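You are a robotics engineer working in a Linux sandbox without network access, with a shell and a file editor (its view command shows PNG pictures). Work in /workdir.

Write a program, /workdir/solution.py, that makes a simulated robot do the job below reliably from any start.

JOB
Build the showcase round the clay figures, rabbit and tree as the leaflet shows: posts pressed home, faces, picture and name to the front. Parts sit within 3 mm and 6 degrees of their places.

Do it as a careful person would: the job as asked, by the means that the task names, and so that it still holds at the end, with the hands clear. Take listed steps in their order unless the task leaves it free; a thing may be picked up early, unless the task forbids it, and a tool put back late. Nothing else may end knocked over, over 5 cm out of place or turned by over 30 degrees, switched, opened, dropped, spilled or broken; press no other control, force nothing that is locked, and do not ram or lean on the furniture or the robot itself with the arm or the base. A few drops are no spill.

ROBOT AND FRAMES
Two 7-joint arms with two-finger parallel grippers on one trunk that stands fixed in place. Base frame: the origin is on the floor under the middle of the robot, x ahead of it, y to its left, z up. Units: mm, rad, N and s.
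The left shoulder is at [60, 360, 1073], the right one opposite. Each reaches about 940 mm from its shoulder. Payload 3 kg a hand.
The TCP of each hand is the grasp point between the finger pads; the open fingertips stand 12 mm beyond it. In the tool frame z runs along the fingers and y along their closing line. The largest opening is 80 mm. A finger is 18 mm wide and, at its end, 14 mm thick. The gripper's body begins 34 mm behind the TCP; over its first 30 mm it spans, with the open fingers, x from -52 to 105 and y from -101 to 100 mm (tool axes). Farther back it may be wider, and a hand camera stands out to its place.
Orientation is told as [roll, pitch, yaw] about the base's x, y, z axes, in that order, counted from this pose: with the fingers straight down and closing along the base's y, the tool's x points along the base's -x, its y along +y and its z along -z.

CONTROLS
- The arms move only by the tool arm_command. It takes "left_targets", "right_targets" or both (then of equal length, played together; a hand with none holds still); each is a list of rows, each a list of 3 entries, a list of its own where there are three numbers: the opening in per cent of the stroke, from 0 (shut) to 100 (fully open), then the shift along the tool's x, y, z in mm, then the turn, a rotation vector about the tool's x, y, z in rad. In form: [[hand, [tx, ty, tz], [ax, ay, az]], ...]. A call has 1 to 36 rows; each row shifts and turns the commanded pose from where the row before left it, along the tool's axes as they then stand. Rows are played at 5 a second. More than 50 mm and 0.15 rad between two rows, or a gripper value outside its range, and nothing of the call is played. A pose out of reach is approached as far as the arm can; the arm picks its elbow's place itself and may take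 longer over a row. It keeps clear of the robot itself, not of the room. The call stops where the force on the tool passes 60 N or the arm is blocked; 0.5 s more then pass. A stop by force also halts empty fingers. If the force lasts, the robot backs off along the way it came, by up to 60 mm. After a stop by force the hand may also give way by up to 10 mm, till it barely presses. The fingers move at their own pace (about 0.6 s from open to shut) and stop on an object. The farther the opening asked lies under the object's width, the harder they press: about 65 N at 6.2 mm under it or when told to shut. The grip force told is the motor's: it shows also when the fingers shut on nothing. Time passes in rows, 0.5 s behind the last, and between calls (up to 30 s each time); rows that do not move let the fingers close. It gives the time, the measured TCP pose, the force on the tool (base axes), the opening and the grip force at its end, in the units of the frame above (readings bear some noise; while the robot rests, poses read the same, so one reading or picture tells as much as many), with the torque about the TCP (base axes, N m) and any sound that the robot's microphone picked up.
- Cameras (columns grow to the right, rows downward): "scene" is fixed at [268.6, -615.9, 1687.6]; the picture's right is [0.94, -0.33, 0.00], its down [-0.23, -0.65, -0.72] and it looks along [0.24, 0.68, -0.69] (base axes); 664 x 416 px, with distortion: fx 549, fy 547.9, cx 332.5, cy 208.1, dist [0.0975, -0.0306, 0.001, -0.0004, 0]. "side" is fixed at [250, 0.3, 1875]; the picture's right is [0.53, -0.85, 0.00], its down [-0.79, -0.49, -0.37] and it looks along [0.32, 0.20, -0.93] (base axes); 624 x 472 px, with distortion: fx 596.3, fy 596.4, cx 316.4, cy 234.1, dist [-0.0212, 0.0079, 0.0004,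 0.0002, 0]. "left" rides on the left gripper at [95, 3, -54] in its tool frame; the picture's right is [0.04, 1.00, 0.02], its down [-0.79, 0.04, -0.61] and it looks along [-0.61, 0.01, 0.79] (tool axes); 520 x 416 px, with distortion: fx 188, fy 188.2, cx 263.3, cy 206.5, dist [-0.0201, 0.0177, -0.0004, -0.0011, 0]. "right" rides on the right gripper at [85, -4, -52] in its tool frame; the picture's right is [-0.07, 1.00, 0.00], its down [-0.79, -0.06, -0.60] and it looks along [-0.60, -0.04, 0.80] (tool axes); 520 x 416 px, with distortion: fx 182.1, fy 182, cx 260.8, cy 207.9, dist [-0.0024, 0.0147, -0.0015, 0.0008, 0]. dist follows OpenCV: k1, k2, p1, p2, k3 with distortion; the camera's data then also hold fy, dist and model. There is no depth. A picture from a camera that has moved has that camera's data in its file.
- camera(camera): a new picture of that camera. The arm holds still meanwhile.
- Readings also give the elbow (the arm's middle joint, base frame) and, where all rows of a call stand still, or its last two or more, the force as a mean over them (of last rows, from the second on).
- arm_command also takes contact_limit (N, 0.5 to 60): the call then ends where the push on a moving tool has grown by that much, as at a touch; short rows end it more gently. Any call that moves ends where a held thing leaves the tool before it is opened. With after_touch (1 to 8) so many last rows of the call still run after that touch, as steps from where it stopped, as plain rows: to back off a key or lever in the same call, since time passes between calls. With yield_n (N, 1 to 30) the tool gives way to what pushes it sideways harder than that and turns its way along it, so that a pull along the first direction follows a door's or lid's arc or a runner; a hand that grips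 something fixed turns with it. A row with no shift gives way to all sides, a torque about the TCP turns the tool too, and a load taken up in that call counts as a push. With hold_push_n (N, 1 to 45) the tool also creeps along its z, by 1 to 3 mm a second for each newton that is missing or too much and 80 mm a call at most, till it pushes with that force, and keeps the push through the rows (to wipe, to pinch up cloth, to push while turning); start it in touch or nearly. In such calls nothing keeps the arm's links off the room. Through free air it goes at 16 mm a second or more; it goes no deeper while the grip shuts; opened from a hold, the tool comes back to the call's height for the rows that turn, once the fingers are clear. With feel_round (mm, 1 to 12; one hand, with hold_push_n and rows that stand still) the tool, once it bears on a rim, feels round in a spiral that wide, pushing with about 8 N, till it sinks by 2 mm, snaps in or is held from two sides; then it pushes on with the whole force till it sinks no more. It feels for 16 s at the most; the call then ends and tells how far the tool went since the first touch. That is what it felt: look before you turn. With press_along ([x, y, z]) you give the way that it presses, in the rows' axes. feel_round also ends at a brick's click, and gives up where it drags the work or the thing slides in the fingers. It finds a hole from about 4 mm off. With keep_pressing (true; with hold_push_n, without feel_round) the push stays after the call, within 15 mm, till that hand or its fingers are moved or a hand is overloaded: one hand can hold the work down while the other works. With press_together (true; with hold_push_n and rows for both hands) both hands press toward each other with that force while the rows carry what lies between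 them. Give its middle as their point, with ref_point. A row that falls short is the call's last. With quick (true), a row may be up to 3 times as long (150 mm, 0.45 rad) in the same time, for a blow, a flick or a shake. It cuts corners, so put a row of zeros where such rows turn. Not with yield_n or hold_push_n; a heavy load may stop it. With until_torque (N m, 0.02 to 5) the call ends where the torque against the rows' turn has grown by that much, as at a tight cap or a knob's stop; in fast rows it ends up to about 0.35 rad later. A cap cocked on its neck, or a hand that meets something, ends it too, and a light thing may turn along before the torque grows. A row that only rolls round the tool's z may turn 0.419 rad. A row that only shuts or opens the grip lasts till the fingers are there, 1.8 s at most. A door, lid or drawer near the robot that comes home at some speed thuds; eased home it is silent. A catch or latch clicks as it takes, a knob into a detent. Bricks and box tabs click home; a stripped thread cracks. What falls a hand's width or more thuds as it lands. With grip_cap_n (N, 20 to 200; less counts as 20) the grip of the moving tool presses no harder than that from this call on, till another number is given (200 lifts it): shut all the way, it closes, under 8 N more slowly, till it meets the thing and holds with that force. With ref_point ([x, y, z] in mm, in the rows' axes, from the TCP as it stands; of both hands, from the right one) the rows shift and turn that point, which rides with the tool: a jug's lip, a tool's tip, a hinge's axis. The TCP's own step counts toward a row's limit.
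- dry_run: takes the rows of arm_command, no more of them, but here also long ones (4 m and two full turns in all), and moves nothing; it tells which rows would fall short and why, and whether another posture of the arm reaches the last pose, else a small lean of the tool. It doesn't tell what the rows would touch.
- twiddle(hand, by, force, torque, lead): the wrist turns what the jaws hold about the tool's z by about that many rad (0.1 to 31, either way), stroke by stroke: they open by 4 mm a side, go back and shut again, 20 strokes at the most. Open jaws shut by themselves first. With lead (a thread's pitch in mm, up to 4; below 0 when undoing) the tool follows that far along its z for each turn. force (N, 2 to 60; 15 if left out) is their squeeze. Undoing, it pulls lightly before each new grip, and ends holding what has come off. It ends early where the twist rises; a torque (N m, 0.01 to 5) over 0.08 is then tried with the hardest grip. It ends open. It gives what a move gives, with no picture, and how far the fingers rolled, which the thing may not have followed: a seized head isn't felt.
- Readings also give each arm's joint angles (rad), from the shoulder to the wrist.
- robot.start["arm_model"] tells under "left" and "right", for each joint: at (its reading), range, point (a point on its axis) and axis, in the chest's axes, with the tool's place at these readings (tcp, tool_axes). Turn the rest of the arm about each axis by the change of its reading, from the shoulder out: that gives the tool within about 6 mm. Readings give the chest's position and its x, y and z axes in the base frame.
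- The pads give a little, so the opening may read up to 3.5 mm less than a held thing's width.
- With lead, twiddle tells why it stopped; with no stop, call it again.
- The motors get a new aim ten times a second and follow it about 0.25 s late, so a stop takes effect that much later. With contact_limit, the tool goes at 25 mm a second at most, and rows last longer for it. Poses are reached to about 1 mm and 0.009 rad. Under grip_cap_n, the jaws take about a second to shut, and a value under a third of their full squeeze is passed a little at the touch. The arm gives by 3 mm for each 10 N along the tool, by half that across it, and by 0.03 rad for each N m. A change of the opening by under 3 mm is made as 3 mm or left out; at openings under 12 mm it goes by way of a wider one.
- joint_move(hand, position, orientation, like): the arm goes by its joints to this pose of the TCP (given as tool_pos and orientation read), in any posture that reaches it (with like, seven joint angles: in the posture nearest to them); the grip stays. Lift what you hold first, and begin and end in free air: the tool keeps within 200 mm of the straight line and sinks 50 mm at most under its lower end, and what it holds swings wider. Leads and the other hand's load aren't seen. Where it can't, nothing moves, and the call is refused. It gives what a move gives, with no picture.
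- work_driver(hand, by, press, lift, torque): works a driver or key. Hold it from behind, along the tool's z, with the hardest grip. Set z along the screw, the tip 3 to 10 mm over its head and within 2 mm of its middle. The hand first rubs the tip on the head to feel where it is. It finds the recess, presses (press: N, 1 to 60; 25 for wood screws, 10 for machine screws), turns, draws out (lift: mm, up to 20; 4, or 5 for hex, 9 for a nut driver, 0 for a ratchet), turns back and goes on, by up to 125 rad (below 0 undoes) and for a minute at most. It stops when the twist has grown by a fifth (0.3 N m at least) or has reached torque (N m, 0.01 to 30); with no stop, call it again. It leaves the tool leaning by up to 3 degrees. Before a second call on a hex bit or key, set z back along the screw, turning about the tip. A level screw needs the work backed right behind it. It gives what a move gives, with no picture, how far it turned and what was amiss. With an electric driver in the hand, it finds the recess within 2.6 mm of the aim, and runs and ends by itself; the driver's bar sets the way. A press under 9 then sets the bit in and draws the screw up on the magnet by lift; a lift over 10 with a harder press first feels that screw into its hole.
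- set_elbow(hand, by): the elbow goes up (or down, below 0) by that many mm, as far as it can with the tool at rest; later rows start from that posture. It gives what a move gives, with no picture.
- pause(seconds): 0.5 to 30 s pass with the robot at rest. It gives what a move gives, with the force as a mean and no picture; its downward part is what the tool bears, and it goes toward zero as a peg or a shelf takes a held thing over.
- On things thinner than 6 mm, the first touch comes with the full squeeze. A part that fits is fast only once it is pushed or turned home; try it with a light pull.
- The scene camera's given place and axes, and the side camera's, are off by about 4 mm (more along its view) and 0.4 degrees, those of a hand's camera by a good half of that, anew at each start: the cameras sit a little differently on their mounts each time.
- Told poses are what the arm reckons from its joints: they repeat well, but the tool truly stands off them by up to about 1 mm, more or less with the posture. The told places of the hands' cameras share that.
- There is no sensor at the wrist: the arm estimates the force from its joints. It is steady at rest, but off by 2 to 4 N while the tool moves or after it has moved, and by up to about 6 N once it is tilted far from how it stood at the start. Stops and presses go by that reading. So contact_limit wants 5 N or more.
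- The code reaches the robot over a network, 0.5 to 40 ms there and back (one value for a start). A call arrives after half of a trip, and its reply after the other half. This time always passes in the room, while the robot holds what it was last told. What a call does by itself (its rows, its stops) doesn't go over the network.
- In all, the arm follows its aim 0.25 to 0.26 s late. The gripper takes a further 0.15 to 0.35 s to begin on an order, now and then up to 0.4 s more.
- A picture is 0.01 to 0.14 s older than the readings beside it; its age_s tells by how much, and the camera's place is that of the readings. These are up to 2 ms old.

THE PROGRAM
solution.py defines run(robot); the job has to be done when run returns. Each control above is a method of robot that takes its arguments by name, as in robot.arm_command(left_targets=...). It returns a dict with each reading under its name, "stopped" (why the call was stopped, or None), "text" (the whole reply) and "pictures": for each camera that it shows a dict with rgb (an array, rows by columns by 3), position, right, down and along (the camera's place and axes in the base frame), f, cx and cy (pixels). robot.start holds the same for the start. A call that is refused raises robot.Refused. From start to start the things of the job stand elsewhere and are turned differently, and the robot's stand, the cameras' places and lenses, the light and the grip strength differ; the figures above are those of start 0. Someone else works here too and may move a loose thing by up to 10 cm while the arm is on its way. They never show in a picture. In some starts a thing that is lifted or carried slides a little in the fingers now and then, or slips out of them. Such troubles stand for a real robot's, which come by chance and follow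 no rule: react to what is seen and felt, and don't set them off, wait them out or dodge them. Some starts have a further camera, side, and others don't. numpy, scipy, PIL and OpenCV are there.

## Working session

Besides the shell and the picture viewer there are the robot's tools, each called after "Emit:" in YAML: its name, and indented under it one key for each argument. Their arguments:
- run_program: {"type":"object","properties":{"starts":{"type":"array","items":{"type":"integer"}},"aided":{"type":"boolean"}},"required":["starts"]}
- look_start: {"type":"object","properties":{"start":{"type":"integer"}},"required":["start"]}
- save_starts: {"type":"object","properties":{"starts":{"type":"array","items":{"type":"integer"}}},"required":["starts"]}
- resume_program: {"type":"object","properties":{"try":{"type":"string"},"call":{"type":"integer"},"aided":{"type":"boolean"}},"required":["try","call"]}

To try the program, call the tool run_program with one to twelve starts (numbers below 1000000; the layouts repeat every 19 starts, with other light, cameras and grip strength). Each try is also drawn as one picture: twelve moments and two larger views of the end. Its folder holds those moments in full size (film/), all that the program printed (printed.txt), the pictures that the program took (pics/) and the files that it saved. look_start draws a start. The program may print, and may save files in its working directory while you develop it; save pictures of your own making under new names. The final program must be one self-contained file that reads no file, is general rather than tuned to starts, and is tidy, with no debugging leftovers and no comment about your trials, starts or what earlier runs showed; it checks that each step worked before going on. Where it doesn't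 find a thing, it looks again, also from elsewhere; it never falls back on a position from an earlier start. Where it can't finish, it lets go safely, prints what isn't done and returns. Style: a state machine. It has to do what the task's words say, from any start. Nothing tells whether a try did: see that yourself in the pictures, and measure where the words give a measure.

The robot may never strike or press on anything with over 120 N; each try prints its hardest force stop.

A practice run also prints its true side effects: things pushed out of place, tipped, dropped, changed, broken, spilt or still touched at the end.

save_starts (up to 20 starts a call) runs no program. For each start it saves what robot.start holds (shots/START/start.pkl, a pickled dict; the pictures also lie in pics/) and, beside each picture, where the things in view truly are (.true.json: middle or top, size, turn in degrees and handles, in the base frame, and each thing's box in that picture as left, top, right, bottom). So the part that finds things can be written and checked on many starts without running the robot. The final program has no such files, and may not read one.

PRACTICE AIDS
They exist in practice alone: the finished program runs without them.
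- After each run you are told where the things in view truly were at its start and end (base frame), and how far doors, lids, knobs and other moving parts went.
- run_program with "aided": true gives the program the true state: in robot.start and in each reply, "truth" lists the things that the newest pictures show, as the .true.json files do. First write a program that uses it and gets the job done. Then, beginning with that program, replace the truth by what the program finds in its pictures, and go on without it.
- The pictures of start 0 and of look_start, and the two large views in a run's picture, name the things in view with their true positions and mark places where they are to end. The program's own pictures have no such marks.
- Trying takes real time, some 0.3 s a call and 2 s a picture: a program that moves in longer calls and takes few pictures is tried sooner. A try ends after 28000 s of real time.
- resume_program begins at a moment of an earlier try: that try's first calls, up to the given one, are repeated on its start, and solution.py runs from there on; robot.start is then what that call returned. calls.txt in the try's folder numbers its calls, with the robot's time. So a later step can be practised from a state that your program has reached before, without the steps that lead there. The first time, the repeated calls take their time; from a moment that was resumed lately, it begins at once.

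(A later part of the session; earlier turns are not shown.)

```bash
cd /workdir && cat src/00_head.py src/10_vision.py src/20_arm.py
```

```text
"""Builds the showcase round the clay figures in the leaflet's order, guided by the hands' cameras and by touch."""

import copy
import itertools
import math
from collections import namedtuple

import cv2
import numpy as np
from scipy import ndimage

# ---------------------------------------------------------------- pictures


def turn(vector):
    """Rotation matrix of a rotation vector."""
    return cv2.Rodrigues(np.asarray(vector, float))[0]


def turn_z(angle):
    c, s = math.cos(angle), math.sin(angle)
    return np.array([[c, -s, 0.0], [s, c, 0.0], [0.0, 0.0, 1.0]])


def wrap(angle, period=2 * math.pi):
    return (angle + period / 2) % period - period / 2


def unit(vectors):
    return vectors / np.maximum(np.linalg.norm(vectors, axis=-1, keepdims=True), 1e-9)


class Frame:
    """Where a thing stands: its origin and axes in the base frame, and its size against the drawing's."""

    def __init__(self, origin, axes, scale=1.0):
        self.origin, self.axes, self.scale = np.array(origin, float), np.array(axes, float), scale

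    @property
    def yaw(self):
        return math.atan2(self.axes[1, 0], self.axes[0, 0])

    def to_base(self, points):
        return self.origin + self.scale * np.asarray(points, float) @ self.axes.T

    def to_local(self, points):
        return (np.asarray(points, float) - self.origin) @ self.axes / self.scale

    def child(self, place, yaw=0.0, lean=(0.0, 0.0)):
        return Frame(self.to_base(place), self.axes @ turn([lean[0], lean[1], 0]) @ turn_z(yaw), self.scale)

    def carry(self, inner):
        """The frame that is given in this one's axes, in the base frame."""
        return Frame(self.to_base(inner.origin), self.axes @ inner.axes, self.scale * inner.scale)

    def inverse(self):
        return Frame(self.to_local(np.zeros(3)), self.axes.T, 1 / self.scale)

    def edges(self, rows):
        return np.c_[self.to_base(rows[:, :3]), rows[:, 3:6] @ self.axes.T, rows[:, 6:9] @ self.axes.T]

    def shifted(self, way):
        return Frame(self.origin + way, self.axes, self.scale)

    def nudged(self, about, change):
        """This frame, shifted along and turned about the axes of another."""
        swing = about.axes @ turn(change[3:]) @ about.axes.T
        return Frame(about.origin + swing @ (self.origin - about.origin) + about.axes @ change[:3],
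                     swing @ self.axes, self.scale)


LEVEL = Frame(np.zeros(3), np.eye(3))


class Shot:
    """A picture with its camera. fix corrects the told place and axes, in the camera's axes."""

    def __init__(self, picture, fix=None):
        self.rgb = np.asarray(picture["rgb"], np.float32)
        u, _, vt = np.linalg.svd([picture["right"], picture["down"], picture["along"]])
        self.told_axes = u @ vt
        self.told_place = np.array(picture["position"], float)
        self.focal = np.array([picture["f"], picture.get("fy", picture["f"])], float)
        self.centre = np.array([picture["cx"], picture["cy"]], float)
        self.dist = np.array(picture.get("dist", np.zeros(5)), float)
        self.free = np.ones(self.rgb.shape[:2], np.uint8)
        self.tool, self.opening, self.tone, self.maps = None, None, None, {}
        self.correct(np.zeros(6) if fix is None else fix)

    def correct(self, fix):
        self.place = self.told_place + self.told_axes.T @ fix[:3]
        self.axes = turn(fix[3:6]) @ self.told_axes

    def filtered(self, mix):
        """This shot in one tone, mixed from the logarithms of its colours."""
        if mix is None:
            return self
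        if mix not in self.maps:
            tone = np.log(cv2.GaussianBlur(self.rgb, (0, 0), 0.6) + 20) @ np.array(mix, np.float32)
            other = self.maps[mix] = copy.copy(self)
            other.rgb, other.maps = 100 * np.exp(np.clip(tone - np.median(tone), -2, 1))[..., None], {}
        return self.maps[mix]

    def light(self, blur):
        if blur not in self.maps:
            self.maps[blur] = np.log(cv2.GaussianBlur(self.rgb, (0, 0), blur) + 20).reshape(self.rgb.shape)
        return self.maps[blur]

    def project(self, points):
        q = (np.asarray(points, float) - self.place) @ self.axes.T
        depth = np.maximum(q[..., 2], 1.0)
        x, y = np.clip(q[..., 0] / depth, -3, 3), np.clip(q[..., 1] / depth, -3, 3)
        k1, k2, p1, p2, k3 = self.dist
        r = np.minimum(x * x + y * y, 4.0)
        gain = 1 + r * (k1 + r * (k2 + r * k3))
        u = x * gain + 2 * p1 * x * y + p2 * (r + 2 * x * x)
        v = y * gain + p1 * (r + 2 * y * y) + 2 * p2 * x * y
        return np.stack([u, v], -1) * self.focal + self.centre

    def rays(self, pixels):
        matrix = np.array([[self.focal[0], 0, self.centre[0]], [0, self.focal[1], self.centre[1]], [0, 0, 1]])
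        flat = cv2.undistortPoints(np.asarray(pixels, float).reshape(-1, 1, 2), matrix, self.dist)[:, 0]
        return unit(np.c_[flat, np.ones(len(flat))] @ self.axes)

    def holds(self, pixels):
        """Which pixels lie in the picture."""
        return np.all((pixels >= 2) & (pixels < np.array(self.free.shape[::-1]) - 3), -1)

    def shows(self, pixels):
        """Which pixels lie in the picture and are not covered by the hand."""
        inside = self.holds(pixels)
        at = np.rint(pixels * inside[..., None]).astype(int)
        return inside & (self.free[at[..., 1], at[..., 0]] > 0)

    def sample(self, pixels, image=None):
        image = self.rgb if image is None else image
        flat = np.asarray(pixels, np.float32).reshape(-1, 2)
        padded = np.zeros((-(-len(flat) // 1024) * 1024, 2), np.float32)
        padded[:len(flat)] = flat
        out = cv2.remap(image, padded.reshape(-1, 1024, 2), None, cv2.INTER_CUBIC, borderMode=cv2.BORDER_REPLICATE)
        return out.reshape((-1,) + image.shape[2:])[:len(flat)].reshape(pixels.shape[:-1] + image.shape[2:])


# An edge model is an array with a row for each point: its place, the edge's direction there,
# and a direction toward the darker side (zero where that is not known).


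def line(a, b, count, dark=(0, 0, 0), trim=0.08):
    a, b = np.asarray(a, float), np.asarray(b, float)
    t = np.linspace(trim, 1 - trim, count)[:, None]
    return np.c_[a + t * (b - a), np.tile(np.r_[unit(b - a), dark], (count, 1))]


def oblong(x, y, z, width, depth, counts, dark_inside=0, trim=0.08):
    w, d = width / 2, depth / 2
    rows = []
    for s in (-1, 1):
        rows.append(line((x - w, y + s * d, z), (x + w, y + s * d, z), counts[0], (0, -s * dark_inside, 0), trim))
        rows.append(line((x + s * w, y - d, z), (x + s * w, y + d, z), counts[1], (-s * dark_inside, 0, 0), trim))
    return np.vstack(rows)


def ring(x, y, z, radius, count, dark_inside=0):
    a = (np.arange(count) + 0.5) * 2 * math.pi / count
    out = np.c_[np.cos(a), np.sin(a), np.zeros(count)]
    return np.c_[(x, y, z) + radius * out, -out[:, 1], out[:, 0], out[:, 2], -dark_inside * out]


def box_outline(size, eye, step):
    """The outline, dark inside, of a box that stands on the origin."""
    half, middle, rows = np.array(size) / 2, np.array([0, 0, size[2] / 2]), []
    for axis, s, t in itertools.product(range(3), (-1, 1), (-1, 1)):
        along, first, second = np.roll(np.eye(3), -axis, 0) * [[1], [s], [t]]
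        centre = middle + (first + second) * half
        if ((eye - centre) @ first > 0) != ((eye - centre) @ second > 0):
            count = math.ceil(size[axis] / step)
            rows.append(line(centre - along * half, centre + along * half, count, -first - second, 0.5 / count))
    return np.vstack(rows)


def in_picture(shot, edges):
    """The edges' pixels, their directions along and across, and the sign of their dark side."""
    at = shot.project(edges[:, :3])
    along = unit(shot.project(edges[:, :3] + 0.5 * edges[:, 3:6]) - at)
    across = np.c_[-along[:, 1], along[:, 0]]
    dark = shot.project(edges[:, :3] + 0.5 * edges[:, 6:9]) - at
    return at, along, across, np.sign(np.round(np.sum(dark * across, 1), 3))


def edge_votes(shot, edges, shifts, width):
    """How clearly the edges show at each shift, summed over them, and how many of them are in view."""
    _, _, across, sign = in_picture(shot, edges)
    pixels, light = shot.project(edges[:, :3] + shifts[:, None]), shot.light(0.55 * width)
    step = shot.sample(pixels - width * across, light) - shot.sample(pixels + width * across, light)
    step = np.where(sign == 0, np.sqrt(np.mean(step ** 2, 2)), sign * step.mean(2))
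    seen = shot.shows(pixels)
    return np.sum(step / (np.abs(step) + 0.12) * seen, 1), seen.sum(1)


def find_edges(shot, edges, reach):
    """Looks across each model edge for the picture's edge: normals, places and whether one was found."""
    at, along, across, sign = in_picture(shot, edges)
    steps = np.arange(-reach - 1.5, reach + 1.6, 0.5)
    spots = at[:, None, None] + steps[:, None, None] * across[:, None, None]
    profile = shot.sample(spots + np.array([-1.2, 0, 1.2])[:, None] * along[:, None, None]).mean(2)
    slope = (profile[:, 4:] + profile[:, 3:-1] - profile[:, 1:-3] - profile[:, :-4]) / 3
    steps = steps[2:-2]
    strength = np.where(sign[:, None] == 0, np.sqrt((slope ** 2).mean(2)), -sign[:, None] * slope.mean(2))
    mid = strength[:, 1:-1]
    peaks = np.where((mid >= strength[:, :-2]) & (mid > strength[:, 2:]), mid, 0)
    best = np.argmax(peaks * np.exp(-0.5 * (steps[1:-1] / reach) ** 2), 1)
    rows = np.arange(len(at))
    a, b, c = (strength[rows, best + i] for i in range(3))
    shift = steps[best + 1] + 0.25 * np.clip((c - a) / np.maximum(2 * b - a - c, 1e-6), -1, 1)
    found = (peaks[rows, best] > 2.0) & shot.holds(at)
    return across, at + shift[:, None] * across, found


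Fit = namedtuple("Fit", "x share rms spread")


def fit_edges(shots, model, start, spread, reaches=(5, 3, 2), visible=None, prior=None):
    """Fits the numbers of model(x, shot) to the edges in the shots; spread says how far each may stray."""
    x, spread = np.array(start, float), np.array(spread, float)
    prior = x.copy() if prior is None else np.array(prior, float)
    for reach in reaches:
        targets, wanted = [], 0
        for shot in shots:
            edges = model(x, shot)
            across, place, found = find_edges(shot, edges, reach)
            pixels = shot.project(edges[:, :3])
            seen = shot.shows(pixels) if visible is None else shot.holds(pixels) & visible(x, shot, edges)
            wanted += seen.sum()
            targets.append((across, place, found & seen))

        def misses(values):
            parts = []
            for shot, (across, place, use) in zip(shots, targets):
                points = model(values, shot)[use, :3]
                parts.append(np.sum((shot.project(points) - place[use]) * across[use], 1))
            return np.concatenate(parts)

        miss = misses(x)
        jacobian = np.array([misses(x + step) - miss for step in np.diag(spread * 1e-3)]).T * 1e3
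        change = np.zeros(len(x))
        for width in (reach, reach / 2, reach / 4, reach / 5):
            weight = 1 / (1 + ((miss + jacobian @ change) / width) ** 2) ** 2
            normal = jacobian.T @ (jacobian * weight[:, None]) + np.eye(len(x))
            change = -np.linalg.solve(normal, jacobian.T @ (weight * miss) + (x - prior) / spread)
        x = x + change * spread
    miss = misses(x)
    good = np.abs(miss) < 0.8
    rms = float(np.sqrt(np.mean(miss[good] ** 2))) if good.any() else 9.0
    return Fit(x, good.sum() / max(wanted, 12), rms, np.sqrt(np.diag(np.linalg.inv(normal))) * spread)


# ---------------------------------------------------------------- arms

# A pose is [x, y, z, yaw, lean_x, lean_y]: the tool is turned about the vertical by yaw,
# which is not wrapped, and then leant by a level rotation vector.

FINGERS_DOWN = np.diag([-1.0, 1.0, -1.0])
UP = np.array([0.0, 0.0, 1.0])
STROKE = 80.0


class Trouble(Exception):
    """A step did not work out."""


def axes_of(pose):
    return turn([pose[4], pose[5], 0]) @ turn_z(pose[3]) @ FINGERS_DOWN


def lean_toward(direction):
    """The level rotation vector that turns the vertical into this direction."""
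    pivot = np.cross(UP, direction)
    return unit(pivot) * math.atan2(np.linalg.norm(pivot), direction[2])


def pose_of(place, axes, near_yaw=0.0):
    lean = lean_toward(-axes[:, 2])
    rest = turn(-lean) @ axes @ FINGERS_DOWN
    return np.r_[place, near_yaw + wrap(math.atan2(rest[1, 0], rest[0, 0]) - near_yaw), lean[:2]]


def frame_of(pose):
    return Frame(pose[:3], axes_of(pose))


def shifted(pose, shift):
    return np.r_[pose[:3] + shift, pose[3:]]


def at_height(pose, z):
    return np.r_[pose[:2], z, pose[3:]]


def nearest_on(path, pose):
    """The pose on the path that lies nearest to the given one."""
    weights = np.array([1, 1, 1, 100, 100, 100])
    starts, ways = np.array(path[:-1]) * weights, np.diff(path, axis=0) * weights
    shares = np.sum((pose * weights - starts) * ways, 1) / np.maximum(np.sum(ways ** 2, 1), 1e-9)
    nearest = starts + np.clip(shares, 0, 1)[:, None] * ways
    return nearest[np.argmin(np.linalg.norm(nearest - pose * weights, axis=1))] / weights


def corners(low, high):
    return np.array(list(itertools.product(*zip(low, high))), float)


def finger_edges(opening):
    """The edges of the pads that the hand's own camera sees, in the tool's axes."""
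    rows = []
    for s in (-1, 1):
        inner, back, outer = (s * (opening / 2 + d) for d in (0, 9.37, 14.28))
        rows += [line((8.8, back, -5.4), (8.8, back, 9.75), 8, (0, -s, 0), 0.15),
                 line((8.8, inner, 9.75), (8.8, back, 9.75), 5, (0, 0, -1), 0.25),
                 line((-8.8, inner, -5.4), (-8.8, back, -5.4), 5, (1, 0, 0), 0.25),
                 line((8.8, outer, -5.4), (8.8, outer, 9.75), 5, trim=0.15)]
    return np.vstack(rows)


class Arm:
    """One arm with its gripper and camera."""

    def __init__(self, robot, side):
        self.robot, self.side = robot, side
        self.sign = 1 if side == "left" else -1
        model = robot.start["arm_model"][side]
        joints = np.array(model["point"], float)
        self.shoulder = joints[0] + robot.start["chest position"]
        self.span = np.linalg.norm(joints[3] - joints[0]) + np.linalg.norm(joints[4] - joints[3])
        to_wrist = np.array(model["tool_axes"]) @ (joints[4] - model["tcp"])
        self.wrist_back, self.wrist_aside = -to_wrist[2], math.hypot(*to_wrist[:2])
        self.pose = np.zeros(6)
        self.take(robot.start)
        self.aim = self.pose.copy()
        self.asked = min(self.opening, STROKE)
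        self.fix = np.zeros(6)
        self.mounts, self.tones = [], []
        self.rest = np.array([380.0, self.sign * 470.0, self.shoulder[2] - 20, 0, 0, 0])

    def take(self, reply):
        def read(name):
            return np.array(reply[f"{self.side}_{name}"], float)

        roll, pitch, yaw = read("orientation")
        axes = turn_z(yaw) @ turn([0, pitch, 0]) @ turn([roll, 0, 0]) @ FINGERS_DOWN
        self.pose = pose_of(read("tool_pos"), axes, self.pose[3])
        self.force, self.torque = read("contact_force"), read("torque")
        self.opening = float(read("opening"))
        self.reply = reply

    def slack(self, pose):
        """How far the arm is from being fully stretched at this pose."""
        back = -axes_of(pose)[:, 2]
        way = self.shoulder - pose[:3] - self.wrist_back * back
        along = way @ back
        return self.span - math.hypot(along, np.linalg.norm(way - along * back) - self.wrist_aside)

    def easy_yaw(self, place):
        """The yaw at which the last joint is in the middle of its range."""
        way = place[:2] - self.shoulder[:2]
        return math.atan2(way[1], way[0]) - self.sign * math.pi / 4

    def pose_for(self, tool):
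        return pose_of(tool.origin, tool.axes, self.easy_yaw(tool.origin))

    def within_reach(self, pose, slack=22.0):
        """The pose, leant toward the shoulder no more than it takes to reach it."""
        pose = np.array(pose, float)
        step = 0.03 * np.cross(UP, unit((self.shoulder - pose[:3]) * [1, 1, 0]))[:2]
        for _ in range(18):
            if self.slack(pose) < slack:
                pose[4:] += step
        while self.slack(pose) < slack:
            pose[:2] += 5 * unit(self.shoulder[:2] - pose[:2])
        return pose

    def play(self, path, **options):
        """Sends the poses as rows, one each; returns why the arm stopped early, if it did."""
        for first in range(0, len(path), 36):
            rows, last, part = [], self.aim, path[first:first + 36]
            for pose in part:
                axes = axes_of(last)
                rows.append([100 * self.asked / STROKE, (axes.T @ (pose[:3] - last[:3])).tolist(),
                             cv2.Rodrigues(axes.T @ axes_of(pose))[0].ravel().tolist()])
                last = pose
            reply = self.robot.arm_command(**{f"{self.side}_targets": rows}, **options)
            self.pose[3] = (self.aim[3] + last[3]) / 2
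            self.take(reply)
            self.aim = nearest_on([self.aim, *part], self.pose) if reply["stopped"] else np.array(last, float)
            if reply["stopped"]:
                return reply["stopped"]
        return None

    def path(self, *poses, step=40.0, eased=True):
        rows, last = [], self.aim
        for pose in poses:
            way = np.asarray(pose, float) - last
            size = max(np.linalg.norm(way[:3]) / step, (abs(way[3]) + np.linalg.norm(way[4:])) / 0.14)
            count = max(1, math.ceil(size))
            shares = np.r_[0.4, np.ones(count), 0.4] if eased and count > 1 else np.ones(count)
            rows += [last + way * t for t in np.cumsum(shares) / shares.sum()]
            last = rows[-1]
        return rows

    def move(self, *poses, step=40.0, settle=0):
        """Goes through free air along the poses and stands still for some rows."""
        rows = self.path(*poses, step=step)
        stopped = self.play(rows + [rows[-1]] * settle)
        miss = self.pose - rows[-1]
        if stopped or np.linalg.norm(miss[:3]) > 6 or np.linalg.norm(miss[3:]) > 0.06:
            self.aim = self.pose.copy()
            raise Trouble(f"the {self.side} arm did not get there ({stopped or 'it fell short'})")
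        self.aim += 0.3 * miss

    def feel(self, pose, limit=7.0, step=5.0):
        """Goes toward the pose till it touches something; tells whether it did."""
        return bool(self.play(self.path(pose, step=step, eased=False) + [pose], contact_limit=limit))

    def grip(self, opening, force=None):
        self.asked = float(np.clip(opening, 0, STROKE))
        self.play([self.aim] * 2, **({} if force is None else {"grip_cap_n": force}))

    def look(self):
        """A picture of the hand's camera, with the fingers masked and the tool's pose beside it."""
        shot = Shot(self.robot.camera(camera=self.side)["pictures"][self.side], self.fix)
        self.mounts.append(shot.told_axes @ np.c_[axes_of(self.pose), self.pose[:3] - shot.told_place])
        mount = np.mean(self.mounts, 0)
        u, _, vt = np.linalg.svd(shot.told_axes.T @ mount[:, :3])
        shot.tool = Frame(shot.told_place + shot.told_axes.T @ mount[:, 3], u @ vt)
        self.tones.append(shot.rgb.mean((0, 1)))
        shot.opening, shot.tone = self.opening, np.mean(self.tones[:2], 0)
        half = self.opening / 2
        for s in (-1, 1):
            pad = corners((-10, half - 2, -8), (10, half + 17, 12))
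            shank = np.vstack([corners((-11, half + 4, -6), (11, half + 18, -6)),
                               corners((-12, half + 9, -38), (12, half + 29, -21))])
            for body in (pad, shank):
                outline = shot.project(shot.tool.to_base(body * [1, s, 1]))
                cv2.fillConvexPoly(shot.free, cv2.convexHull(np.rint(outline).astype(np.int32)), 0)
        palm = shot.project(shot.tool.to_base(corners((-20, -100, -60), (22, 100, -33))))
        cv2.fillConvexPoly(shot.free, cv2.convexHull(np.rint(palm).astype(np.int32)), 0)
        return shot
```

```bash
cd /workdir && cat src/30_plinth.py src/40_survey.py src/50_plan.py
```

```text
# ---------------------------------------------------------------- the plinth

# The kit's drawing, in mm at scale 1. The board's frame has its origin under the plinth's middle,
# x to the right as seen from the front, y to the back and z up.

PLINTH_TOP = 22.0
HOLES = [(-75, 60), (75, 60), (-75, -40), (75, -40)]
SLOT = (0, -62)
SEATS = {"pink figure": (-42, 2), "purple figure": (0, 2), "rabbit": (44, -13), "tree": (44, 32)}
PLINTH_EDGES = np.vstack(
    [oblong(x, y, PLINTH_TOP, 8.5, 8.5, (3, 3), 1, 0.3) for x, y in HOLES]
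    + [oblong(*SLOT, PLINTH_TOP, 60.9, 4.55, (10, 0), 1, 0.1), oblong(*SLOT, PLINTH_TOP, 60.9, 4.55, (0, 2), 1, 0.45)]
    + [ring(x, y, PLINTH_TOP, 16.5, 16, 1) for x, y in SEATS.values()])


def plan_view(shot, frame, xs, ys, z):
    """The picture as it would look from above on a level plane, and where it shows that plane."""
    x, y = np.meshgrid(xs, ys)
    pixels = shot.project(frame.to_base(np.stack([x, y, np.full(x.shape, z)], -1)))
    return shot.sample(pixels), shot.shows(pixels)


def dark_spots(view, valid, size):
    """How much darker than its surroundings each small spot of the view is."""
    light = np.log(np.maximum(view.mean(2), 0) + 12)
    disc = cv2.getStructuringElement(cv2.MORPH_ELLIPSE, (size, size))
    depth = cv2.morphologyEx(light, cv2.MORPH_BLACKHAT, disc) * valid
    return cv2.GaussianBlur(np.minimum(depth, 0.8).astype(np.float32), (0, 0), 1.0)


def slid(image, shift):
    """The image read at each pixel plus the shift."""
    matrix = np.array([[1, 0, shift[0]], [0, 1, shift[1]]], float)
    return cv2.warpAffine(image, matrix, image.shape[::-1], flags=cv2.INTER_LINEAR | cv2.WARP_INVERSE_MAP)


def spot_plinth(shot, z, middle, span):
    """Searches a level plane for the pattern of four holes and a slot: score, holes' pixels and middle."""
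    cell = 2.0
    xs, ys = (np.arange(m - s, m + s, cell) for m, s in zip(middle, span))
    spots = dark_spots(*plan_view(shot, LEVEL, xs, ys, z), 9)
    marks = np.array(HOLES + [(x, SLOT[1]) for x in (-22, 0, 22)], float)
    plain = np.array([(-75, 10), (75, 10), (-35, 60), (0, 60), (-35, -40), (0, -40), (35, -45), (-55, -62), (55, -62)])
    best = (-1.0, None)
    for yaw in np.radians(np.arange(-120, -59, 2.0)):
        for scale in np.arange(0.84, 1.15, 0.03):
            form = scale * turn_z(yaw)[:2, :2]
            layers = np.array([slid(spots, form @ mark / cell) for mark in marks])
            clutter = np.mean([slid(spots, form @ mark / cell) for mark in plain], 0)
            score = (layers.mean(0) + layers.min(0)) / 2 - clutter
            row, column = np.unravel_index(np.argmax(score), score.shape)
            if score[row, column] > best[0]:
                best = (float(score[row, column]), marks[:4] @ form.T + (xs[column], ys[row]))
    return best[0], shot.project(np.c_[best[1], np.full(4, z)]), best[1].mean(0)


def board_from_sightings(sightings):
    """The board's frame from the holes' pixels in two or more pictures."""
    holes = []
    for index in range(4):
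        normal, target = np.zeros((3, 3)), np.zeros(3)
        for shot, pixels in sightings:
            ray = shot.rays(pixels[index])[0]
            across = np.eye(3) - np.outer(ray, ray)
            normal, target = normal + across, target + across @ shot.place
        holes.append(np.linalg.solve(normal, target))
    holes = np.array(holes)
    seen, drawn = holes[:, :2] @ [1, 1j], np.array(HOLES) @ [1, 1j]
    form = np.vdot(drawn - drawn.mean(), seen) / np.sum(np.abs(drawn - drawn.mean()) ** 2)
    origin = seen.mean() - form * drawn.mean()
    return Frame((origin.real, origin.imag, holes[:, 2].mean() - PLINTH_TOP * abs(form)),
                 turn_z(np.angle(form)), abs(form))


def camera_shift(shots):
    """A first fix for a hand's camera: the shift that best lays the drawn fingers on the seen ones."""
    across = np.arange(-7, 7.1, 0.5)
    shifts = np.array(list(itertools.product(across, across, np.arange(-10, 10.1, 1.0))))
    score = 0
    for shot in shots:
        shot.correct(np.zeros(6))
        edges = shot.tool.edges(finger_edges(shot.opening))
        light = np.log(cv2.GaussianBlur(shot.rgb.mean(2), (0, 0), 0.7) + 10)
        points = edges[:, :3] - (shifts @ shot.axes)[:, None]
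        outside, inside = (shot.sample(shot.project(points + s * edges[:, 6:9]), light) for s in (-0.9, 0.9))
        score = score + np.clip(outside - inside, -0.2, 0.5).mean(1)
    return np.r_[shifts[np.argmax(score)], 0, 0, 0]


def calibrate(shots, board, fix, reaches):
    """Fits the board's frame and the camera's seat on the hand to the plinth's and the fingers' edges."""
    def board_at(x):
        top = board.child((x[0], x[1], PLINTH_TOP + x[2]), x[3], x[4:6])
        return Frame(top.origin, top.axes, x[6]).child((0, 0, -PLINTH_TOP))

    def model(x, shot):
        shot.correct(x[7:])
        return np.vstack([board_at(x).edges(PLINTH_EDGES), shot.tool.edges(finger_edges(shot.opening))])

    def visible(x, shot, edges):
        return shot.shows(shot.project(edges[:, :3])) | (np.arange(len(edges)) >= len(PLINTH_EDGES))

    board = Frame(board.origin, turn_z(board.yaw), board.scale)
    spread = [10, 10, 10, 0.05, 0.002, 0.002, 0.03, 4, 4, 8, 0.008, 0.008, 0.008]
    start = np.r_[np.zeros(6), board.scale, np.zeros(6)]
    fit = fit_edges(shots, model, np.r_[start[:7], fix], spread, reaches, visible=visible, prior=start)
    return board_at(fit.x), fit.x[7:], fit


def sight_plinth(arm, guesses):
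    """Looks down from above each guess in turn till two pictures agree on where the plinth is."""
    height = arm.rest[2] - 30
    plane = height - 250
    for guess in guesses:
        sightings = []
        for aside in (30, 110, -40):
            arm.move(arm.within_reach([min(guess[0] - 50, 620), guess[1] + arm.sign * aside, height, 0, 0, 0]), settle=2)
            shot = arm.look()
            score, pixels, place = spot_plinth(shot, plane, guess, (220, 320))
            if score > 0.28:
                sightings.append((shot, pixels))
                guess = place
            if len(sightings) >= 2:
                board = board_from_sightings(sightings[-2:])
                if 0.8 < board.scale < 1.15:
                    yield board, [shot for shot, _ in sightings[-2:]]


def view_pose(arm, board, place, yaw, lean=0.0):
    """A pose with the TCP at a place of the board; yaw 0 looks to the back, lean makes the view flatter."""
    yaw += board.yaw + math.pi / 2
    return arm.within_reach(np.r_[board.to_base(place), yaw, lean * math.sin(yaw), -lean * math.cos(yaw)])


def survey(arm, guesses):
    """Finds the plinth with this hand's camera and learns how that camera sits on the hand."""
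    for board, shots in sight_plinth(arm, guesses):
        board, fix, fit = calibrate(shots, board, camera_shift(shots), (6, 4, 2))
        if fit.share < 0.4:
            continue
        views = [((0, 10, 190), 0.0), ((0, 10, 135), 0.0), ((0, 0, 135), -1.3 * arm.sign), ((0, -25, 135), -2.5 * arm.sign)]
        for place, yaw in views:
            arm.fix = fix
            arm.move(view_pose(arm, board, place, yaw), settle=3)
            shots.append(arm.look())
            board, fix, fit = calibrate(shots, board, fix, (5, 3, 2))
            if fit.share < 0.5:
                break
        else:
            arm.fix, arm.board = fix, board
            return fit
    raise Trouble("the plinth was not found")


# ---------------------------------------------------------------- room for the hand

# Solids are upright prisms with rounded corners in the board's frame:
# x, y, yaw, half width, half depth, radius of the corners and top.

TABLE = (0, 310, 0, 900, 500, 0, -12)
BOARD = (5, 32, 0, 290, 125, 0, 0)
PANE_RACK = (-195, 67, 0, 35, 80, 0, 15)
POST_RACK = (205, 135, 0, 85, 15, 0, 14)
HOLDER = (205, 75, 0, 20, 12, 0, 8)
PAD = (210, -30, 0, 50, 40, 0, 10)
GROUND = [TABLE, BOARD, PANE_RACK, POST_RACK, HOLDER, PAD]
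KEEP_OFF = [(-620, 360, 0, 300, 300, 0, 50), (650, 350, 0, 300, 300, 0, 50)]
LEAFLET_FOOT, LEAFLET_NORMAL = np.array([0, 193, -12]), np.array([0, -0.892, 0.451])

# A grasp has the TCP at a point of the thing. At yaw 0 the fingers close along its x and the camera
# is on its -y side; pitch leans the hand toward the camera's side.
Grasp = namedtuple("Grasp", "point yaw pitch width opening cost")
Plan = namedtuple("Plan", "arm grasp source goal")


def box_points(low, high, step):
    """Points on the faces of a box."""
    sides = [np.linspace(a, b, max(2, math.ceil((b - a) / step) + 1)) for a, b in zip(low, high)]
    points = np.array(list(itertools.product(*sides)))
    return points[np.any((points == low) | (points == high), 1)]


FINGER_POINTS = np.vstack([box_points((-9, 0, -8), (9, 14.5, 12), 5), box_points((-10, 6, -16), (10, 21, -14), 5),
                           box_points((-11, 11, -34), (11, 27, -23), 6)])
BODY_POINTS = np.vstack([box_points((-21, -101, -70), (21, 101, -35), 12),
                         box_points((-32, -101, -110), (32, 101, -80), 30),
                         box_points((-53, -18, -83), (-30, 18, -45), 10),
                         box_points((80, -20, -60), (104, 20, -46), 10),
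                         box_points((68, -20, -86), (116, 20, -60), 12),
                         box_points((-70, -70, -270), (70, 70, -112), 45)])


def hand_points(opening):
    return np.vstack([(FINGER_POINTS + (0, opening / 2, 0)) * (1, s, 1) for s in (-1, 1)] + [BODY_POINTS])


def held_by(grasp, scale):
    """The thing's frame in the tool's axes."""
    axes = (turn_z(grasp.yaw + math.pi / 2) @ turn([0, -grasp.pitch, 0]) @ FINGERS_DOWN).T
    return Frame(-scale * axes @ grasp.point, axes, scale)


def beside(points, solids):
    """For each solid and point, how far the point lies beside the solid as seen from above."""
    x, y, yaw, width, depth, radius, _ = np.array(solids, float).T[:, :, None]
    flat = (points[:, 0] - x + 1j * (points[:, 1] - y)) * np.exp(-1j * yaw)
    dx, dy = np.abs(flat.real) - width, np.abs(flat.imag) - depth
    return np.hypot(np.maximum(dx, 0), np.maximum(dy, 0)) + np.minimum(np.maximum(dx, dy), 0) - radius


def top_under(points, solids):
    return np.max(np.where(beside(points, solids) < 0, np.array(solids)[:, 6:], TABLE[6]), 0)


def gap_to(points, solids):
    """The least distance from the points to the solids."""
    aside, above = beside(points, solids), points[:, 2] - np.array(solids)[:, 6:]
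    return np.min(np.hypot(np.maximum(aside, 0), np.maximum(above, 0)) + np.minimum(np.maximum(aside, above), 0))


def clearance(arm, pose, opening, solids):
    """How near the hand comes to anything at this pose."""
    points = arm.board.to_local(frame_of(pose).to_base(hand_points(opening)))
    return arm.board.scale * min(gap_to(points, solids), np.min((points - LEAFLET_FOOT) @ LEAFLET_NORMAL) - 5)


def strain(arm, pose, opening, solids, rise):
    """What speaks against this pose; infinite where the arm cannot take it and rise from it."""
    twist, lean = abs(pose[3] - arm.easy_yaw(pose)), np.linalg.norm(pose[4:])
    slack = min(arm.slack(pose), arm.slack(shifted(pose, rise * UP)))
    if twist > 2.5 or slack < 10 or lean > 1.25:
        return math.inf
    room = clearance(arm, pose, opening, solids)
    if room < 1.5:
        return math.inf
    return 0.1 * twist + max(twist - 1.8, 0) + 1.5 * lean + max(35 - slack, 0) / 15 + max(9 - room, 0) ** 2 / 12


def choose_plan(arms, grasps, sources, goals, solids, rise):
    """The plan with the least strain, or None. Sources and goals are frames, each with a cost."""
    def cost_at(arm, grasp, frame, lift):
        return strain(arm, arm.holding(held_by(grasp, arm.board.scale), frame), grasp.opening, solids, lift)

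    picks = [(0.7 * rank + extra + grasp.cost + cost_at(arm, grasp, source, 30), arm, grasp, source)
             for rank, arm in enumerate(arms) for grasp in grasps for extra, source in sources]
    least, best = math.inf, None
    for cost, arm, grasp, source in sorted(picks, key=lambda pick: pick[0]):
        for extra, goal in goals:
            if cost + extra < least:
                total = cost + extra + cost_at(arm, grasp, goal, rise)
                if total < least:
                    least, best = total, Plan(arm, grasp, source, goal)
    return best
```

```bash
cd /workdir && cat src/60_figures.py src/70_parts.py
```

```text
# ---------------------------------------------------------------- seeing the clay figures

# A figure is drawn, facing -y, as lumps of clay. A lump is an ellipsoid: colour, middle, radii, roll about y,
# and the heights between which it is cut off. A lump off the middle has a mirror twin.


def lump(colour, middle, radii, roll=0.0, low=0.0, high=99.0):
    return [(colour, np.multiply(middle, (s, 1, 1)), turn([0, s * roll, 0]) / radii, low, high)
            for s in ((1, -1) if middle[0] else (1,))]


FOOT = lump("grass", (0, 0, 4), (15, 15, 500), high=8)


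def doll(dress, hair):
    return (FOOT + lump("blue", (4.7, -1.7, 11.7), (4.2, 6.3, 12.2), high=20)
            + lump(dress, (0, 0, 22.3), (14.1, 14.1, 26.2), low=21.7)
            + lump("skin", (11.8, -2.1, 37.1), (2.1, 2.7, 8.7), -0.49)
            + lump("skin", (0, -0.3, 57.8), (13.2, 13.7, 12.7))
            + lump(hair, (0, 1.3, 59.4), (14.1, 12.9, 12.8))
            + lump(hair, (0, -3.3, 65.4), (10.8, 8.7, 5.7))
            + lump(hair, (11.1, -1.1, 56.8), (3.2, 5.5, 5.5), 0.12)
            + lump(hair, (0, 2, 74.9), (5.4, 5.4, 4.5))
            + lump("black", (5, -11.3, 58.4), (2, 2, 1.8)))


LUMPS = {
    "pink figure": doll("pink", "brown"),
    "purple figure": doll("purple", "yellow"),
    "rabbit": (FOOT + lump("white", (0, 0.3, 16.7), (9.5, 10.5, 10.1)) + lump("white", (0, -3.6, 30.2), (8, 7.5, 7.2))
               + lump("white", (4, -2.7, 42.1), (2.6, 2.2, 7.9), 0.17) + lump("black", (3.5, -10.2, 31.5), (1.1, 1, 1.3))
               + lump("pink", (0, -10.9, 28.7), (1.4, 1.4, 1))),
    "tree": (FOOT + lump("brown", (0, 0, 14), (5.3, 5.3, 500), high=22)
             + lump("fir", (0, 0, 29.3), (19.8, 19.8, 17.4), low=21, high=42)
             + lump("fir", (0, 0, 43.4), (16.4, 16.4, 17.6), low=42, high=60)
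             + lump("fir", (0, 0, 42.7), (13.4, 13.4, 41.4), low=60))}


# Each colour's tint against the room's mean, and how far it may stray.
COLOURS = {"grass": ((-0.35, -0.2, -0.57), (0.11, 0.1, 0.3)), "fir": ((-0.53, -0.03, -0.63), (0.11, 0.08, 0.28)),
           "pink": ((0.35, 0.04, -0.12), (0.09, 0.08, 0.3)), "purple": ((0.13, 0.42, -0.2), (0.07, 0.12, 0.3)),
           "brown": ((0.27, -0.23, -0.66), (0.07, 0.09, 0.25)), "yellow": ((0.08, -0.6, 0.0), (0.06, 0.15, 0.25)),
           "white": ((-0.05, 0.1, 0.17), (0.05, 0.07, 0.28)), "skin": ((0.13, -0.09, 0.0), (0.07, 0.08, 0.28)),
           "blue": ((-0.34, 0.4, -0.7), (0.11, 0.15, 0.3)), "black": ((0.0, 0.05, -0.9), (0.1, 0.1, 0.35))}


def tint(rgb):
    """Colours as red against green, blue against yellow and brightness, each as a logarithm."""
    mix = np.array([[1, -0.5, 1 / 3], [-1, -0.5, 1 / 3], [0, 1, 1 / 3]], np.float32)
    return np.log(np.maximum(rgb, 0) + 10) @ mix


def likeness(shot, colour):
    """For each pixel, the log odds that it shows this colour rather than anything else in the picture."""
    if "tints" not in shot.maps:
        tints = tint(cv2.GaussianBlur(shot.rgb, (0, 0), 0.6)) - tint(shot.tone)
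        cells = np.clip(tints / (0.04, 0.04, 0.1) + 30.5, 0, 60).astype(int)
        index = np.ravel_multi_index(tuple(cells.T), (61, 61, 61)).T
        counts = ndimage.gaussian_filter(np.bincount(index.ravel(), minlength=61 ** 3).reshape(61, 61, 61) / index.size, 1.1)
        shot.maps.update(tints=tints, density=counts.ravel()[index] / (0.04 * 0.04 * 0.1) + 1.0)
    if colour not in shot.maps:
        mean, spread = np.array(COLOURS[colour])
        distance = np.sum(((shot.maps["tints"] - mean) / spread) ** 2, 2)
        odds = 0.08 / spread.prod() * (1 + distance / 8) ** -5.5 / shot.maps["density"]
        shot.maps[colour] = np.log(0.2 + odds / (1 + odds / 8)).astype(np.float32)
    return shot.maps[colour]


def cast(lumps, origin, rays):
    """How far along each ray it first meets the figure, and which lump that is (-1 for none)."""
    depth, which = np.full(len(rays), np.inf), np.full(len(rays), -1)
    for index, (_, middle, form, low, high) in enumerate(lumps):
        start, ways = (origin - middle) @ form, rays @ form
        a, b = np.einsum("ij,ij->i", ways, ways), ways @ start
        square = b * b - a * (start @ start - 1)
        met = np.nonzero(square > 0)[0]
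        root = np.sqrt(square[met])
        cuts = np.array([[low - origin[2]], [high - origin[2]]]) / (rays[met, 2] + 1e-12)
        near = np.maximum((-b[met] - root) / a[met], cuts.min(0))
        first = near < np.minimum(np.minimum((root - b[met]) / a[met], cuts.max(0)), depth[met])
        depth[met[first]], which[met[first]] = near[first], index
    return depth, which


def render(name, eye, cell):
    """The figure as it looks from the eye, on a grid: points on it, their distances and their lumps."""
    height = 50 if name == "rabbit" else 84
    middle = np.array([0, 0, height / 2])
    ahead = unit(middle - eye)
    right = unit(np.cross(ahead, UP))
    across, down = np.meshgrid(np.arange(-23, 23, cell), np.arange(-height / 2 - 9, height / 2 + 9, cell))
    rays = unit(middle - eye + np.outer(across, right) + np.outer(down, np.cross(ahead, right)))
    depth, which = cast(LUMPS[name], eye, rays)
    points = eye + rays * np.where(which < 0, np.linalg.norm(middle - eye), depth)[:, None]
    return points.reshape(across.shape + (3,)), depth.reshape(across.shape), which.reshape(across.shape)


def figure_odds(name, frame, shot, shifts, cell):
    """How well the picture's colours agree with the figure at each shift from the frame, and how much of it shows."""
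    points, _, which = render(name, frame.to_local(shot.place), cell)
    colours = np.array([part[0] for part in LUMPS[name]])[which]
    odds, shown = 0, 0
    for colour in set(colours[which >= 0]):
        pixels = shot.project(frame.to_base(points[(which >= 0) & (colours == colour)]) + shifts[:, None])
        seen = shot.shows(pixels)
        odds, shown = odds + np.sum(shot.sample(pixels, likeness(shot, colour)) * seen, 1), shown + seen.sum(1)
    return odds * cell ** 2, shown * cell ** 2


def figure_outline(name, eye):
    """The figure's edge model as it looks from the eye, in the figure's axes."""
    points, depth, which = render(name, eye, 0.3)
    colours = [part[0] for part in LUMPS[name]]
    label = np.array([colours.index(colour) for colour in colours] + [-1])[which]
    right, down = unit(points[0, 1] - points[0, 0]), unit(points[1, 0] - points[0, 0])
    rows = [np.zeros((0, 9))]
    for index in set(label[label >= 0]):
        black = colours[index] == "black"
        inside = label == index
        slope_down, slope_right = np.gradient(cv2.GaussianBlur(inside.astype(np.float32), (0, 0), 2.0))
        for step in ((0, 1), (1, 0), (0, -1), (-1, 0)):
            front = inside & ~np.roll(inside, step, (0, 1)) & (black | (depth < np.roll(depth, step, (0, 1))))
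            front &= (points[..., 2] > 5.5) & ((np.abs(slope_right) > np.abs(slope_down)) == (step[0] == 0))
            at = tuple(np.array(np.nonzero(front))[:, 1::2 if black else 6])
            inward = unit(np.outer(slope_right[at], right) + np.outer(slope_down[at], down))
            along = np.cross(inward, np.cross(right, down))
            rows.append(np.c_[points[at] - 0.15 * (step[0] * down + step[1] * right), along, inward * black])
    return np.vstack(rows)


# ---------------------------------------------------------------- the things of the job

NO_SHIFT = np.zeros((1, 3))
PITCHES = np.arange(-6, 6) * 0.15

# Mixes of the colours: the picture as it is, and those in which glass and brass show dark.
PLAIN, GLASS, BRASS = None, (3, -3, 0), (0, -3, 3)


def spaced(reach, step):
    count = int(reach / step)
    return np.arange(-count, count + 1) * step


def turns(count, full=2 * math.pi):
    return np.arange(count) * full / count


def level_shifts(reach, step):
    return np.array([(x, y, 0) for x in spaced(reach, step) for y in spaced(reach, step)])


def tilt_of(frame):
    return math.acos(np.clip(frame.axes[2, 2], -1, 1))


def stood_up(frame):
    return Frame(frame.origin, turn(-lean_toward(frame.axes[:, 2])) @ frame.axes, frame.scale)


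class Thing:
    """How a thing looks and how it is handled. frame is where it was last seen, in the board's frame."""

    bulk = []  # upright prisms round it: half width, half depth, radius of the corners, top
    foot = 0.0  # how far it reaches under its origin
    nest = None  # the solid that it may stand in, and its origin's height there
    grid, blur = 4.0, 2.5  # a search's step in mm and the width of its edges in pixels
    sure = 0.4  # the score from which it counts as seen
    spread = (3, 3, 2, 0.01, 0.01, 0.1)  # how far a fit may shift and turn it
    side = "right"  # the half of the board where it is looked for first
    symmetry = 1  # in how many ways round it fits its place
    entry = 6.0  # how deep it goes into its place
    squeeze = 200.0
    sway = 0.0  # the lean in the fingers that need not be made good
    snaps = False

    def __init__(self, name, place=(0, 0, 0), yaw=0.0):
        self.name, self.home = name, LEVEL.child(place, yaw)
        self.frame, self.built = None, False

    @property
    def height(self):
        return self.bulk[-1][3]

    def hull(self):
        return np.vstack([corners((-w - r, -d - r, -self.foot), (w + r, d + r, top)) for w, d, r, top in self.bulk])

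    def solids(self):
        tops = [self.frame.to_base((0, 0, top)) for *_, top in self.bulk]
        return [(*top[:2], self.frame.yaw, *shape[:3], top[2]) for top, shape in zip(tops, self.bulk)]

    def edges(self, eye):
        """Its edge models as it looks from the eye, in its own axes, by the mix of colours in which they show."""
        raise NotImplementedError

    def grasps(self, scale):
        raise NotImplementedError

    def stances(self):
        """The ways in which it may stand, in groups, the likelier first."""
        return [[LEVEL]]

    def sources(self):
        return [(0.0, stood_up(self.frame))]

    def goals(self, plinth):
        return [(0.0, plinth.carry(self.home).child((0, 0, 0), yaw)) for yaw in turns(self.symmetry)]

    def at_home(self, plinth):
        off = plinth.carry(self.home).inverse().carry(self.frame)
        turned = abs(wrap(off.yaw, 2 * math.pi / self.symmetry))
        return np.linalg.norm(off.origin) < 2.8 and max(turned, tilt_of(off)) < 0.06

    def views(self, frame, shots):
        return {shot.filtered(mix): rows for shot in shots for mix, rows in self.edges(frame.to_local(shot.place)).items()}

    def score(self, frame, shots, shifts=NO_SHIFT, coarse=False):
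        """How well the shots show it at each shift from the frame."""
        votes, count = np.sum([edge_votes(shot, frame.edges(rows), shifts, self.blur if coarse else 1.3)
                               for shot, rows in self.views(frame, shots).items()], 0)
        return votes / (count + 12)

    def best_of(self, frames, shots, shifts, coarse=False):
        scores = np.array([self.score(frame, shots, shifts, coarse) for frame in frames])
        which, where = np.unravel_index(np.argmax(scores), scores.shape)
        return scores[which, where], frames[which].shifted(shifts[where])

    def fit(self, frame, shots, spread, about=None, reaches=(4, 3, 2)):
        """The frame that lays its edges on those in the shots."""
        about, change = about or frame.child((0, 0, self.height / 2)), np.zeros(6)
        for reach in reaches:
            views = self.views(frame.nudged(about, change), shots)
            change = fit_edges(list(views), lambda x, shot: frame.nudged(about, x).edges(views[shot]),
                               change, spread, (reach,), prior=np.zeros(6)).x
        return frame.nudged(about, change)

    def measure(self, frame, shots):
        """Its exact frame from a rough one, both in the base frame, with the score."""
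        turned = [frame.child((0, 0, 0), yaw) for yaw in (-0.06, 0, 0.06)]
        frame = self.fit(self.best_of(turned, shots, level_shifts(6, 1.5))[1], shots, self.spread)
        return self.score(frame, shots)[0], frame

    def search(self, board, shots, near, reach, taken):
        """Where the shots show it within reach of a place, as frames on the board, the clearest first."""
        tile = level_shifts(31, self.grid)
        for stances in self.stances():
            peaks, found = [], []
            for middle in level_shifts(reach, 60) + (*near[:2], 0):
                places = middle + tile
                places[:, 2] = top_under(places, GROUND) + self.foot
                if self.nest:
                    places[beside(places, self.nest[:1])[0] < 0, 2] = self.nest[1]
                places = places[np.all(beside(places, KEEP_OFF + taken) > 4, 0) & (np.abs(places[:, 1]) < 185)]
                if len(places):
                    peaks.append(self.best_of([board.child(middle).carry(stance) for stance in stances], shots,
                                              board.to_base(places) - board.to_base(middle), coarse=True))
            peaks.sort(key=lambda peak: -peak[0])
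            exact = [self.measure(frame, shots) for score, frame in peaks[:8] if score > 0.7 * peaks[0][0]]
            for score, frame in sorted(exact, key=lambda peak: -peak[0]):
                if score > 0.6 * self.sure and all(np.linalg.norm(frame.origin - other) > 25 for other in found):
                    found.append(frame.origin)
                    yield board.inverse().carry(frame)


class Figure(Thing):
    side, entry, squeeze, sway, sure = "left", 5.0, 20.0, 0.15, 0.3
    spread = (3, 3, 0.3, 0.002, 0.002, 0.15)
    holds = []  # where it can be gripped: point, width and cost

    def __init__(self, name):
        super().__init__(name, (*SEATS[name], PLINTH_TOP - self.entry))

    def edges(self, eye):
        return {PLAIN: figure_outline(self.name, eye)}

    def score(self, frame, shots, shifts=NO_SHIFT, coarse=False):
        odds, shown = np.sum([figure_odds(self.name, frame, shot, shifts, 4.0 if coarse else 1.2) for shot in shots], 0)
        return odds / (shown + (600 if coarse else 200))

    def measure(self, frame, shots):
        frame = self.best_of([frame], shots, level_shifts(10, 2), coarse=True)[1]
        turned = [frame.child((0, 0, 0), yaw) for yaw in turns(24 // self.symmetry)]
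        frame = self.fit(self.best_of(turned, shots, level_shifts(4, 1))[1], shots, self.spread)
        return self.score(frame, shots)[0], frame

    def grasps(self, scale):
        return [Grasp(point, yaw, pitch, width * scale, width * scale + 10, cost)
                for point, width, cost in self.holds for yaw in turns(24) for pitch in PITCHES]

    def goals(self, plinth):
        """Where there is no room to seat it facing the front, it is seated as nearly so as can be, and taken anew."""
        seat = plinth.carry(self.home)
        return super().goals(plinth) + [(6 + abs(wrap(yaw)), seat.child((0, 0, 0), yaw)) for yaw in turns(12)[1:]]


class Doll(Figure):
    bulk = [(0, 0, 16, 45), (0, 0, 14, 66), (0, 0, 10, 72), (0, 0, 6, 80)]
    holds = [((0, 0.5, 61), 26.5, 0.0)]


class Rabbit(Figure):
    bulk = [(0, 0, 15, 8), (0, 0, 12, 36), (0, 0, 8, 50)]
    holds = [((0, -3.6, 33), 16.5, 0.0), ((0, -3.6, 37), 16.5, 1.0)]


class Tree(Figure):
    bulk = [(0, 0, 20, 36), (0, 0, 17, 52), (0, 0, 12, 70), (0, 0, 9, 78), (0, 0, 5, 85)]
    holds = [((0, 0, 60), 30.5, 0.0)]
    symmetry = 24


class Post(Thing):
    """Its origin is at its shoulder, over the tenon."""

    bulk = [(8, 8, 0, 100), (0, 0, 3, 108)]
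    foot, nest, entry, symmetry, snaps = 10.0, (POST_RACK, 14), 10.0, 4, True
    grid, blur, sure = 1.5, 1.3, 0.5

    @staticmethod
    def edges(eye):
        rows = []
        for yaw in turns(4):
            side = LEVEL.child((0, 0, 0), yaw)
            x, y, _ = side.to_local(eye)
            face = [line((2 * s, -8, 100), (8 * s, -8, 100), 2, trim=0.35) for s in (-1, 1)]
            for s in (-1, 1):
                if -y - 8 > 0.4 * abs(x):
                    face += [line((2 * s, -8, 0), (2 * s, -8, 100), 12, (-s, 0, 0), 0.04),
                             line((2 * s, -8, 0), (8 * s, -8, 0), 2, trim=0.4)]
                if y < -8 and s * x < 8:
                    face.append(line((8 * s, -8, 0), (8 * s, -8, 100), 12, trim=0.04))
            rows.append(side.edges(np.vstack(face)))
        return {PLAIN: np.vstack(rows)}

    def stances(self):
        return [[LEVEL], [LEVEL.child((0, 0, 0), yaw) for yaw in (-0.5, 0.5)]]

    def grasps(self, scale):
        return [Grasp((0, 0, 78), yaw, pitch, 16 * scale, 16 * scale + 12, 0.0) for yaw in turns(4) for pitch in PITCHES]


class Slab(Thing):
    """A flat part that stands on its edge, with its length along x."""

    def outline(self, eye):
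        length, thickness, _, height = self.bulk[0]
        rows = box_outline((2 * length, 2 * thickness, height), eye, height / 14)
        return rows[(rows[:, 2] > 0.1) | (np.abs(rows[:, 0]) > length - 9)]

    def face(self, frame, shot, reach, heights):
        """What the shot shows on the face that is turned to it, a row for each height; None if it is out of view."""
        x, z = np.meshgrid(np.linspace(-reach, reach, 40), heights)
        y = np.full(x.shape, np.sign(frame.to_local(shot.place)[1]) * self.bulk[0][1])
        pixels = shot.project(frame.to_base(np.stack([x, y, z], -1)))
        return tint(shot.sample(pixels)) - tint(shot.tone) if shot.shows(pixels).mean() > 0.9 else None


class Pane(Slab):
    nest, side, entry, symmetry, sure = (PANE_RACK, 3), "left", 100.0, 2, 0.3
    spread = (3, 3, 1, 0.06, 0.003, 0.05)
    painted = False

    def __init__(self, name, length, place, yaw):
        super().__init__(name, (*place, PLINTH_TOP), yaw)
        self.bulk = [(length / 2, 1.5, 0, 98)]

    def edges(self, eye):
        return {GLASS: self.outline(eye)}

    def stances(self):
        return [[LEVEL.child((0, 0, 0), 0, (lean, 0)) for lean in (-0.07, 0, 0.07)],
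                [LEVEL.child((0, 0, 0), yaw) for yaw in turns(30, math.pi)]]

    def redness(self, frame, shots):
        faces = [self.face(frame, shot, 40, (20, 28, 36)) for shot in shots]
        return max([np.median(face[..., 0]) for face in faces if face is not None], default=0.0)

    def measure(self, frame, shots):
        score, frame = super().measure(frame, shots)
        return score * ((self.redness(frame, shots) < -0.2) == self.painted), frame

    def sources(self):
        """It has some play in the rack, and the closing fingers set its lean."""
        return [(20 * abs(lean), stood_up(self.frame).child((0, 0, 0), 0, (lean, 0))) for lean in (0, -0.05, 0.05)]

    def grasps(self, scale):
        return [Grasp((x, 0, 90), yaw, pitch, 3.0, 13.0, abs(x) / 25) for x in spaced(self.bulk[0][0] - 20, 12.5)
                for yaw in (-math.pi / 2, math.pi / 2) for pitch in PITCHES]


class Backdrop(Pane):
    """Its picture is on its -y face."""

    painted, symmetry = True, 1


class Lid(Thing):
    bulk = [(85, 60, 0, 6), (0, 0, 11, 25)]
    entry, symmetry, grid, blur = 8.0, 2, 6.0, 4.0
    nest = ((*PAD[:5], 30, 0), PAD[6])

    def edges(self, eye):
        knob = ring(0, 0, 24.5, 10.8, 30, 1)
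        knob[knob[:, :2] @ eye[:2] > 10.8 ** 2, 2] = 14.5
        holes = [ring(x, y - 10, 6, 2.85, 6) for x, y in HOLES]
        return {PLAIN: np.vstack([oblong(0, 0, 6, 170, 120, (12, 9)), *holes]), BRASS: knob}

    def stances(self):
        return [[LEVEL.child((0, 0, 0), yaw) for yaw in turns(30, math.pi)]]

    def grasps(self, scale):
        return [Grasp((0, 0, 22), yaw, pitch, 21 * scale, 40.0, 2 * abs(math.sin(yaw)))
                for yaw in turns(24) for pitch in spaced(0.3, 0.15)]


class Plate(Slab):
    """Its name is on its -y face."""

    bulk = [(30, 2, 0, 26)]
    nest, grid, blur = (HOLDER, 3), 3.0, 2.0

    def edges(self, eye):
        return {BRASS: self.outline(eye)}

    def stances(self):
        return [[LEVEL.child((0, 0, 0), yaw) for yaw in turns(18, math.pi)]]

    def lettering(self, frame, shot):
        face = self.face(frame, shot, 22, (9.5, 14, 15, 16, 17, 22.5))
        if face is None:
            return None
        light = face[..., 2].mean(1)
        return light[[0, -1]].mean() - light[1:-1].mean()
```

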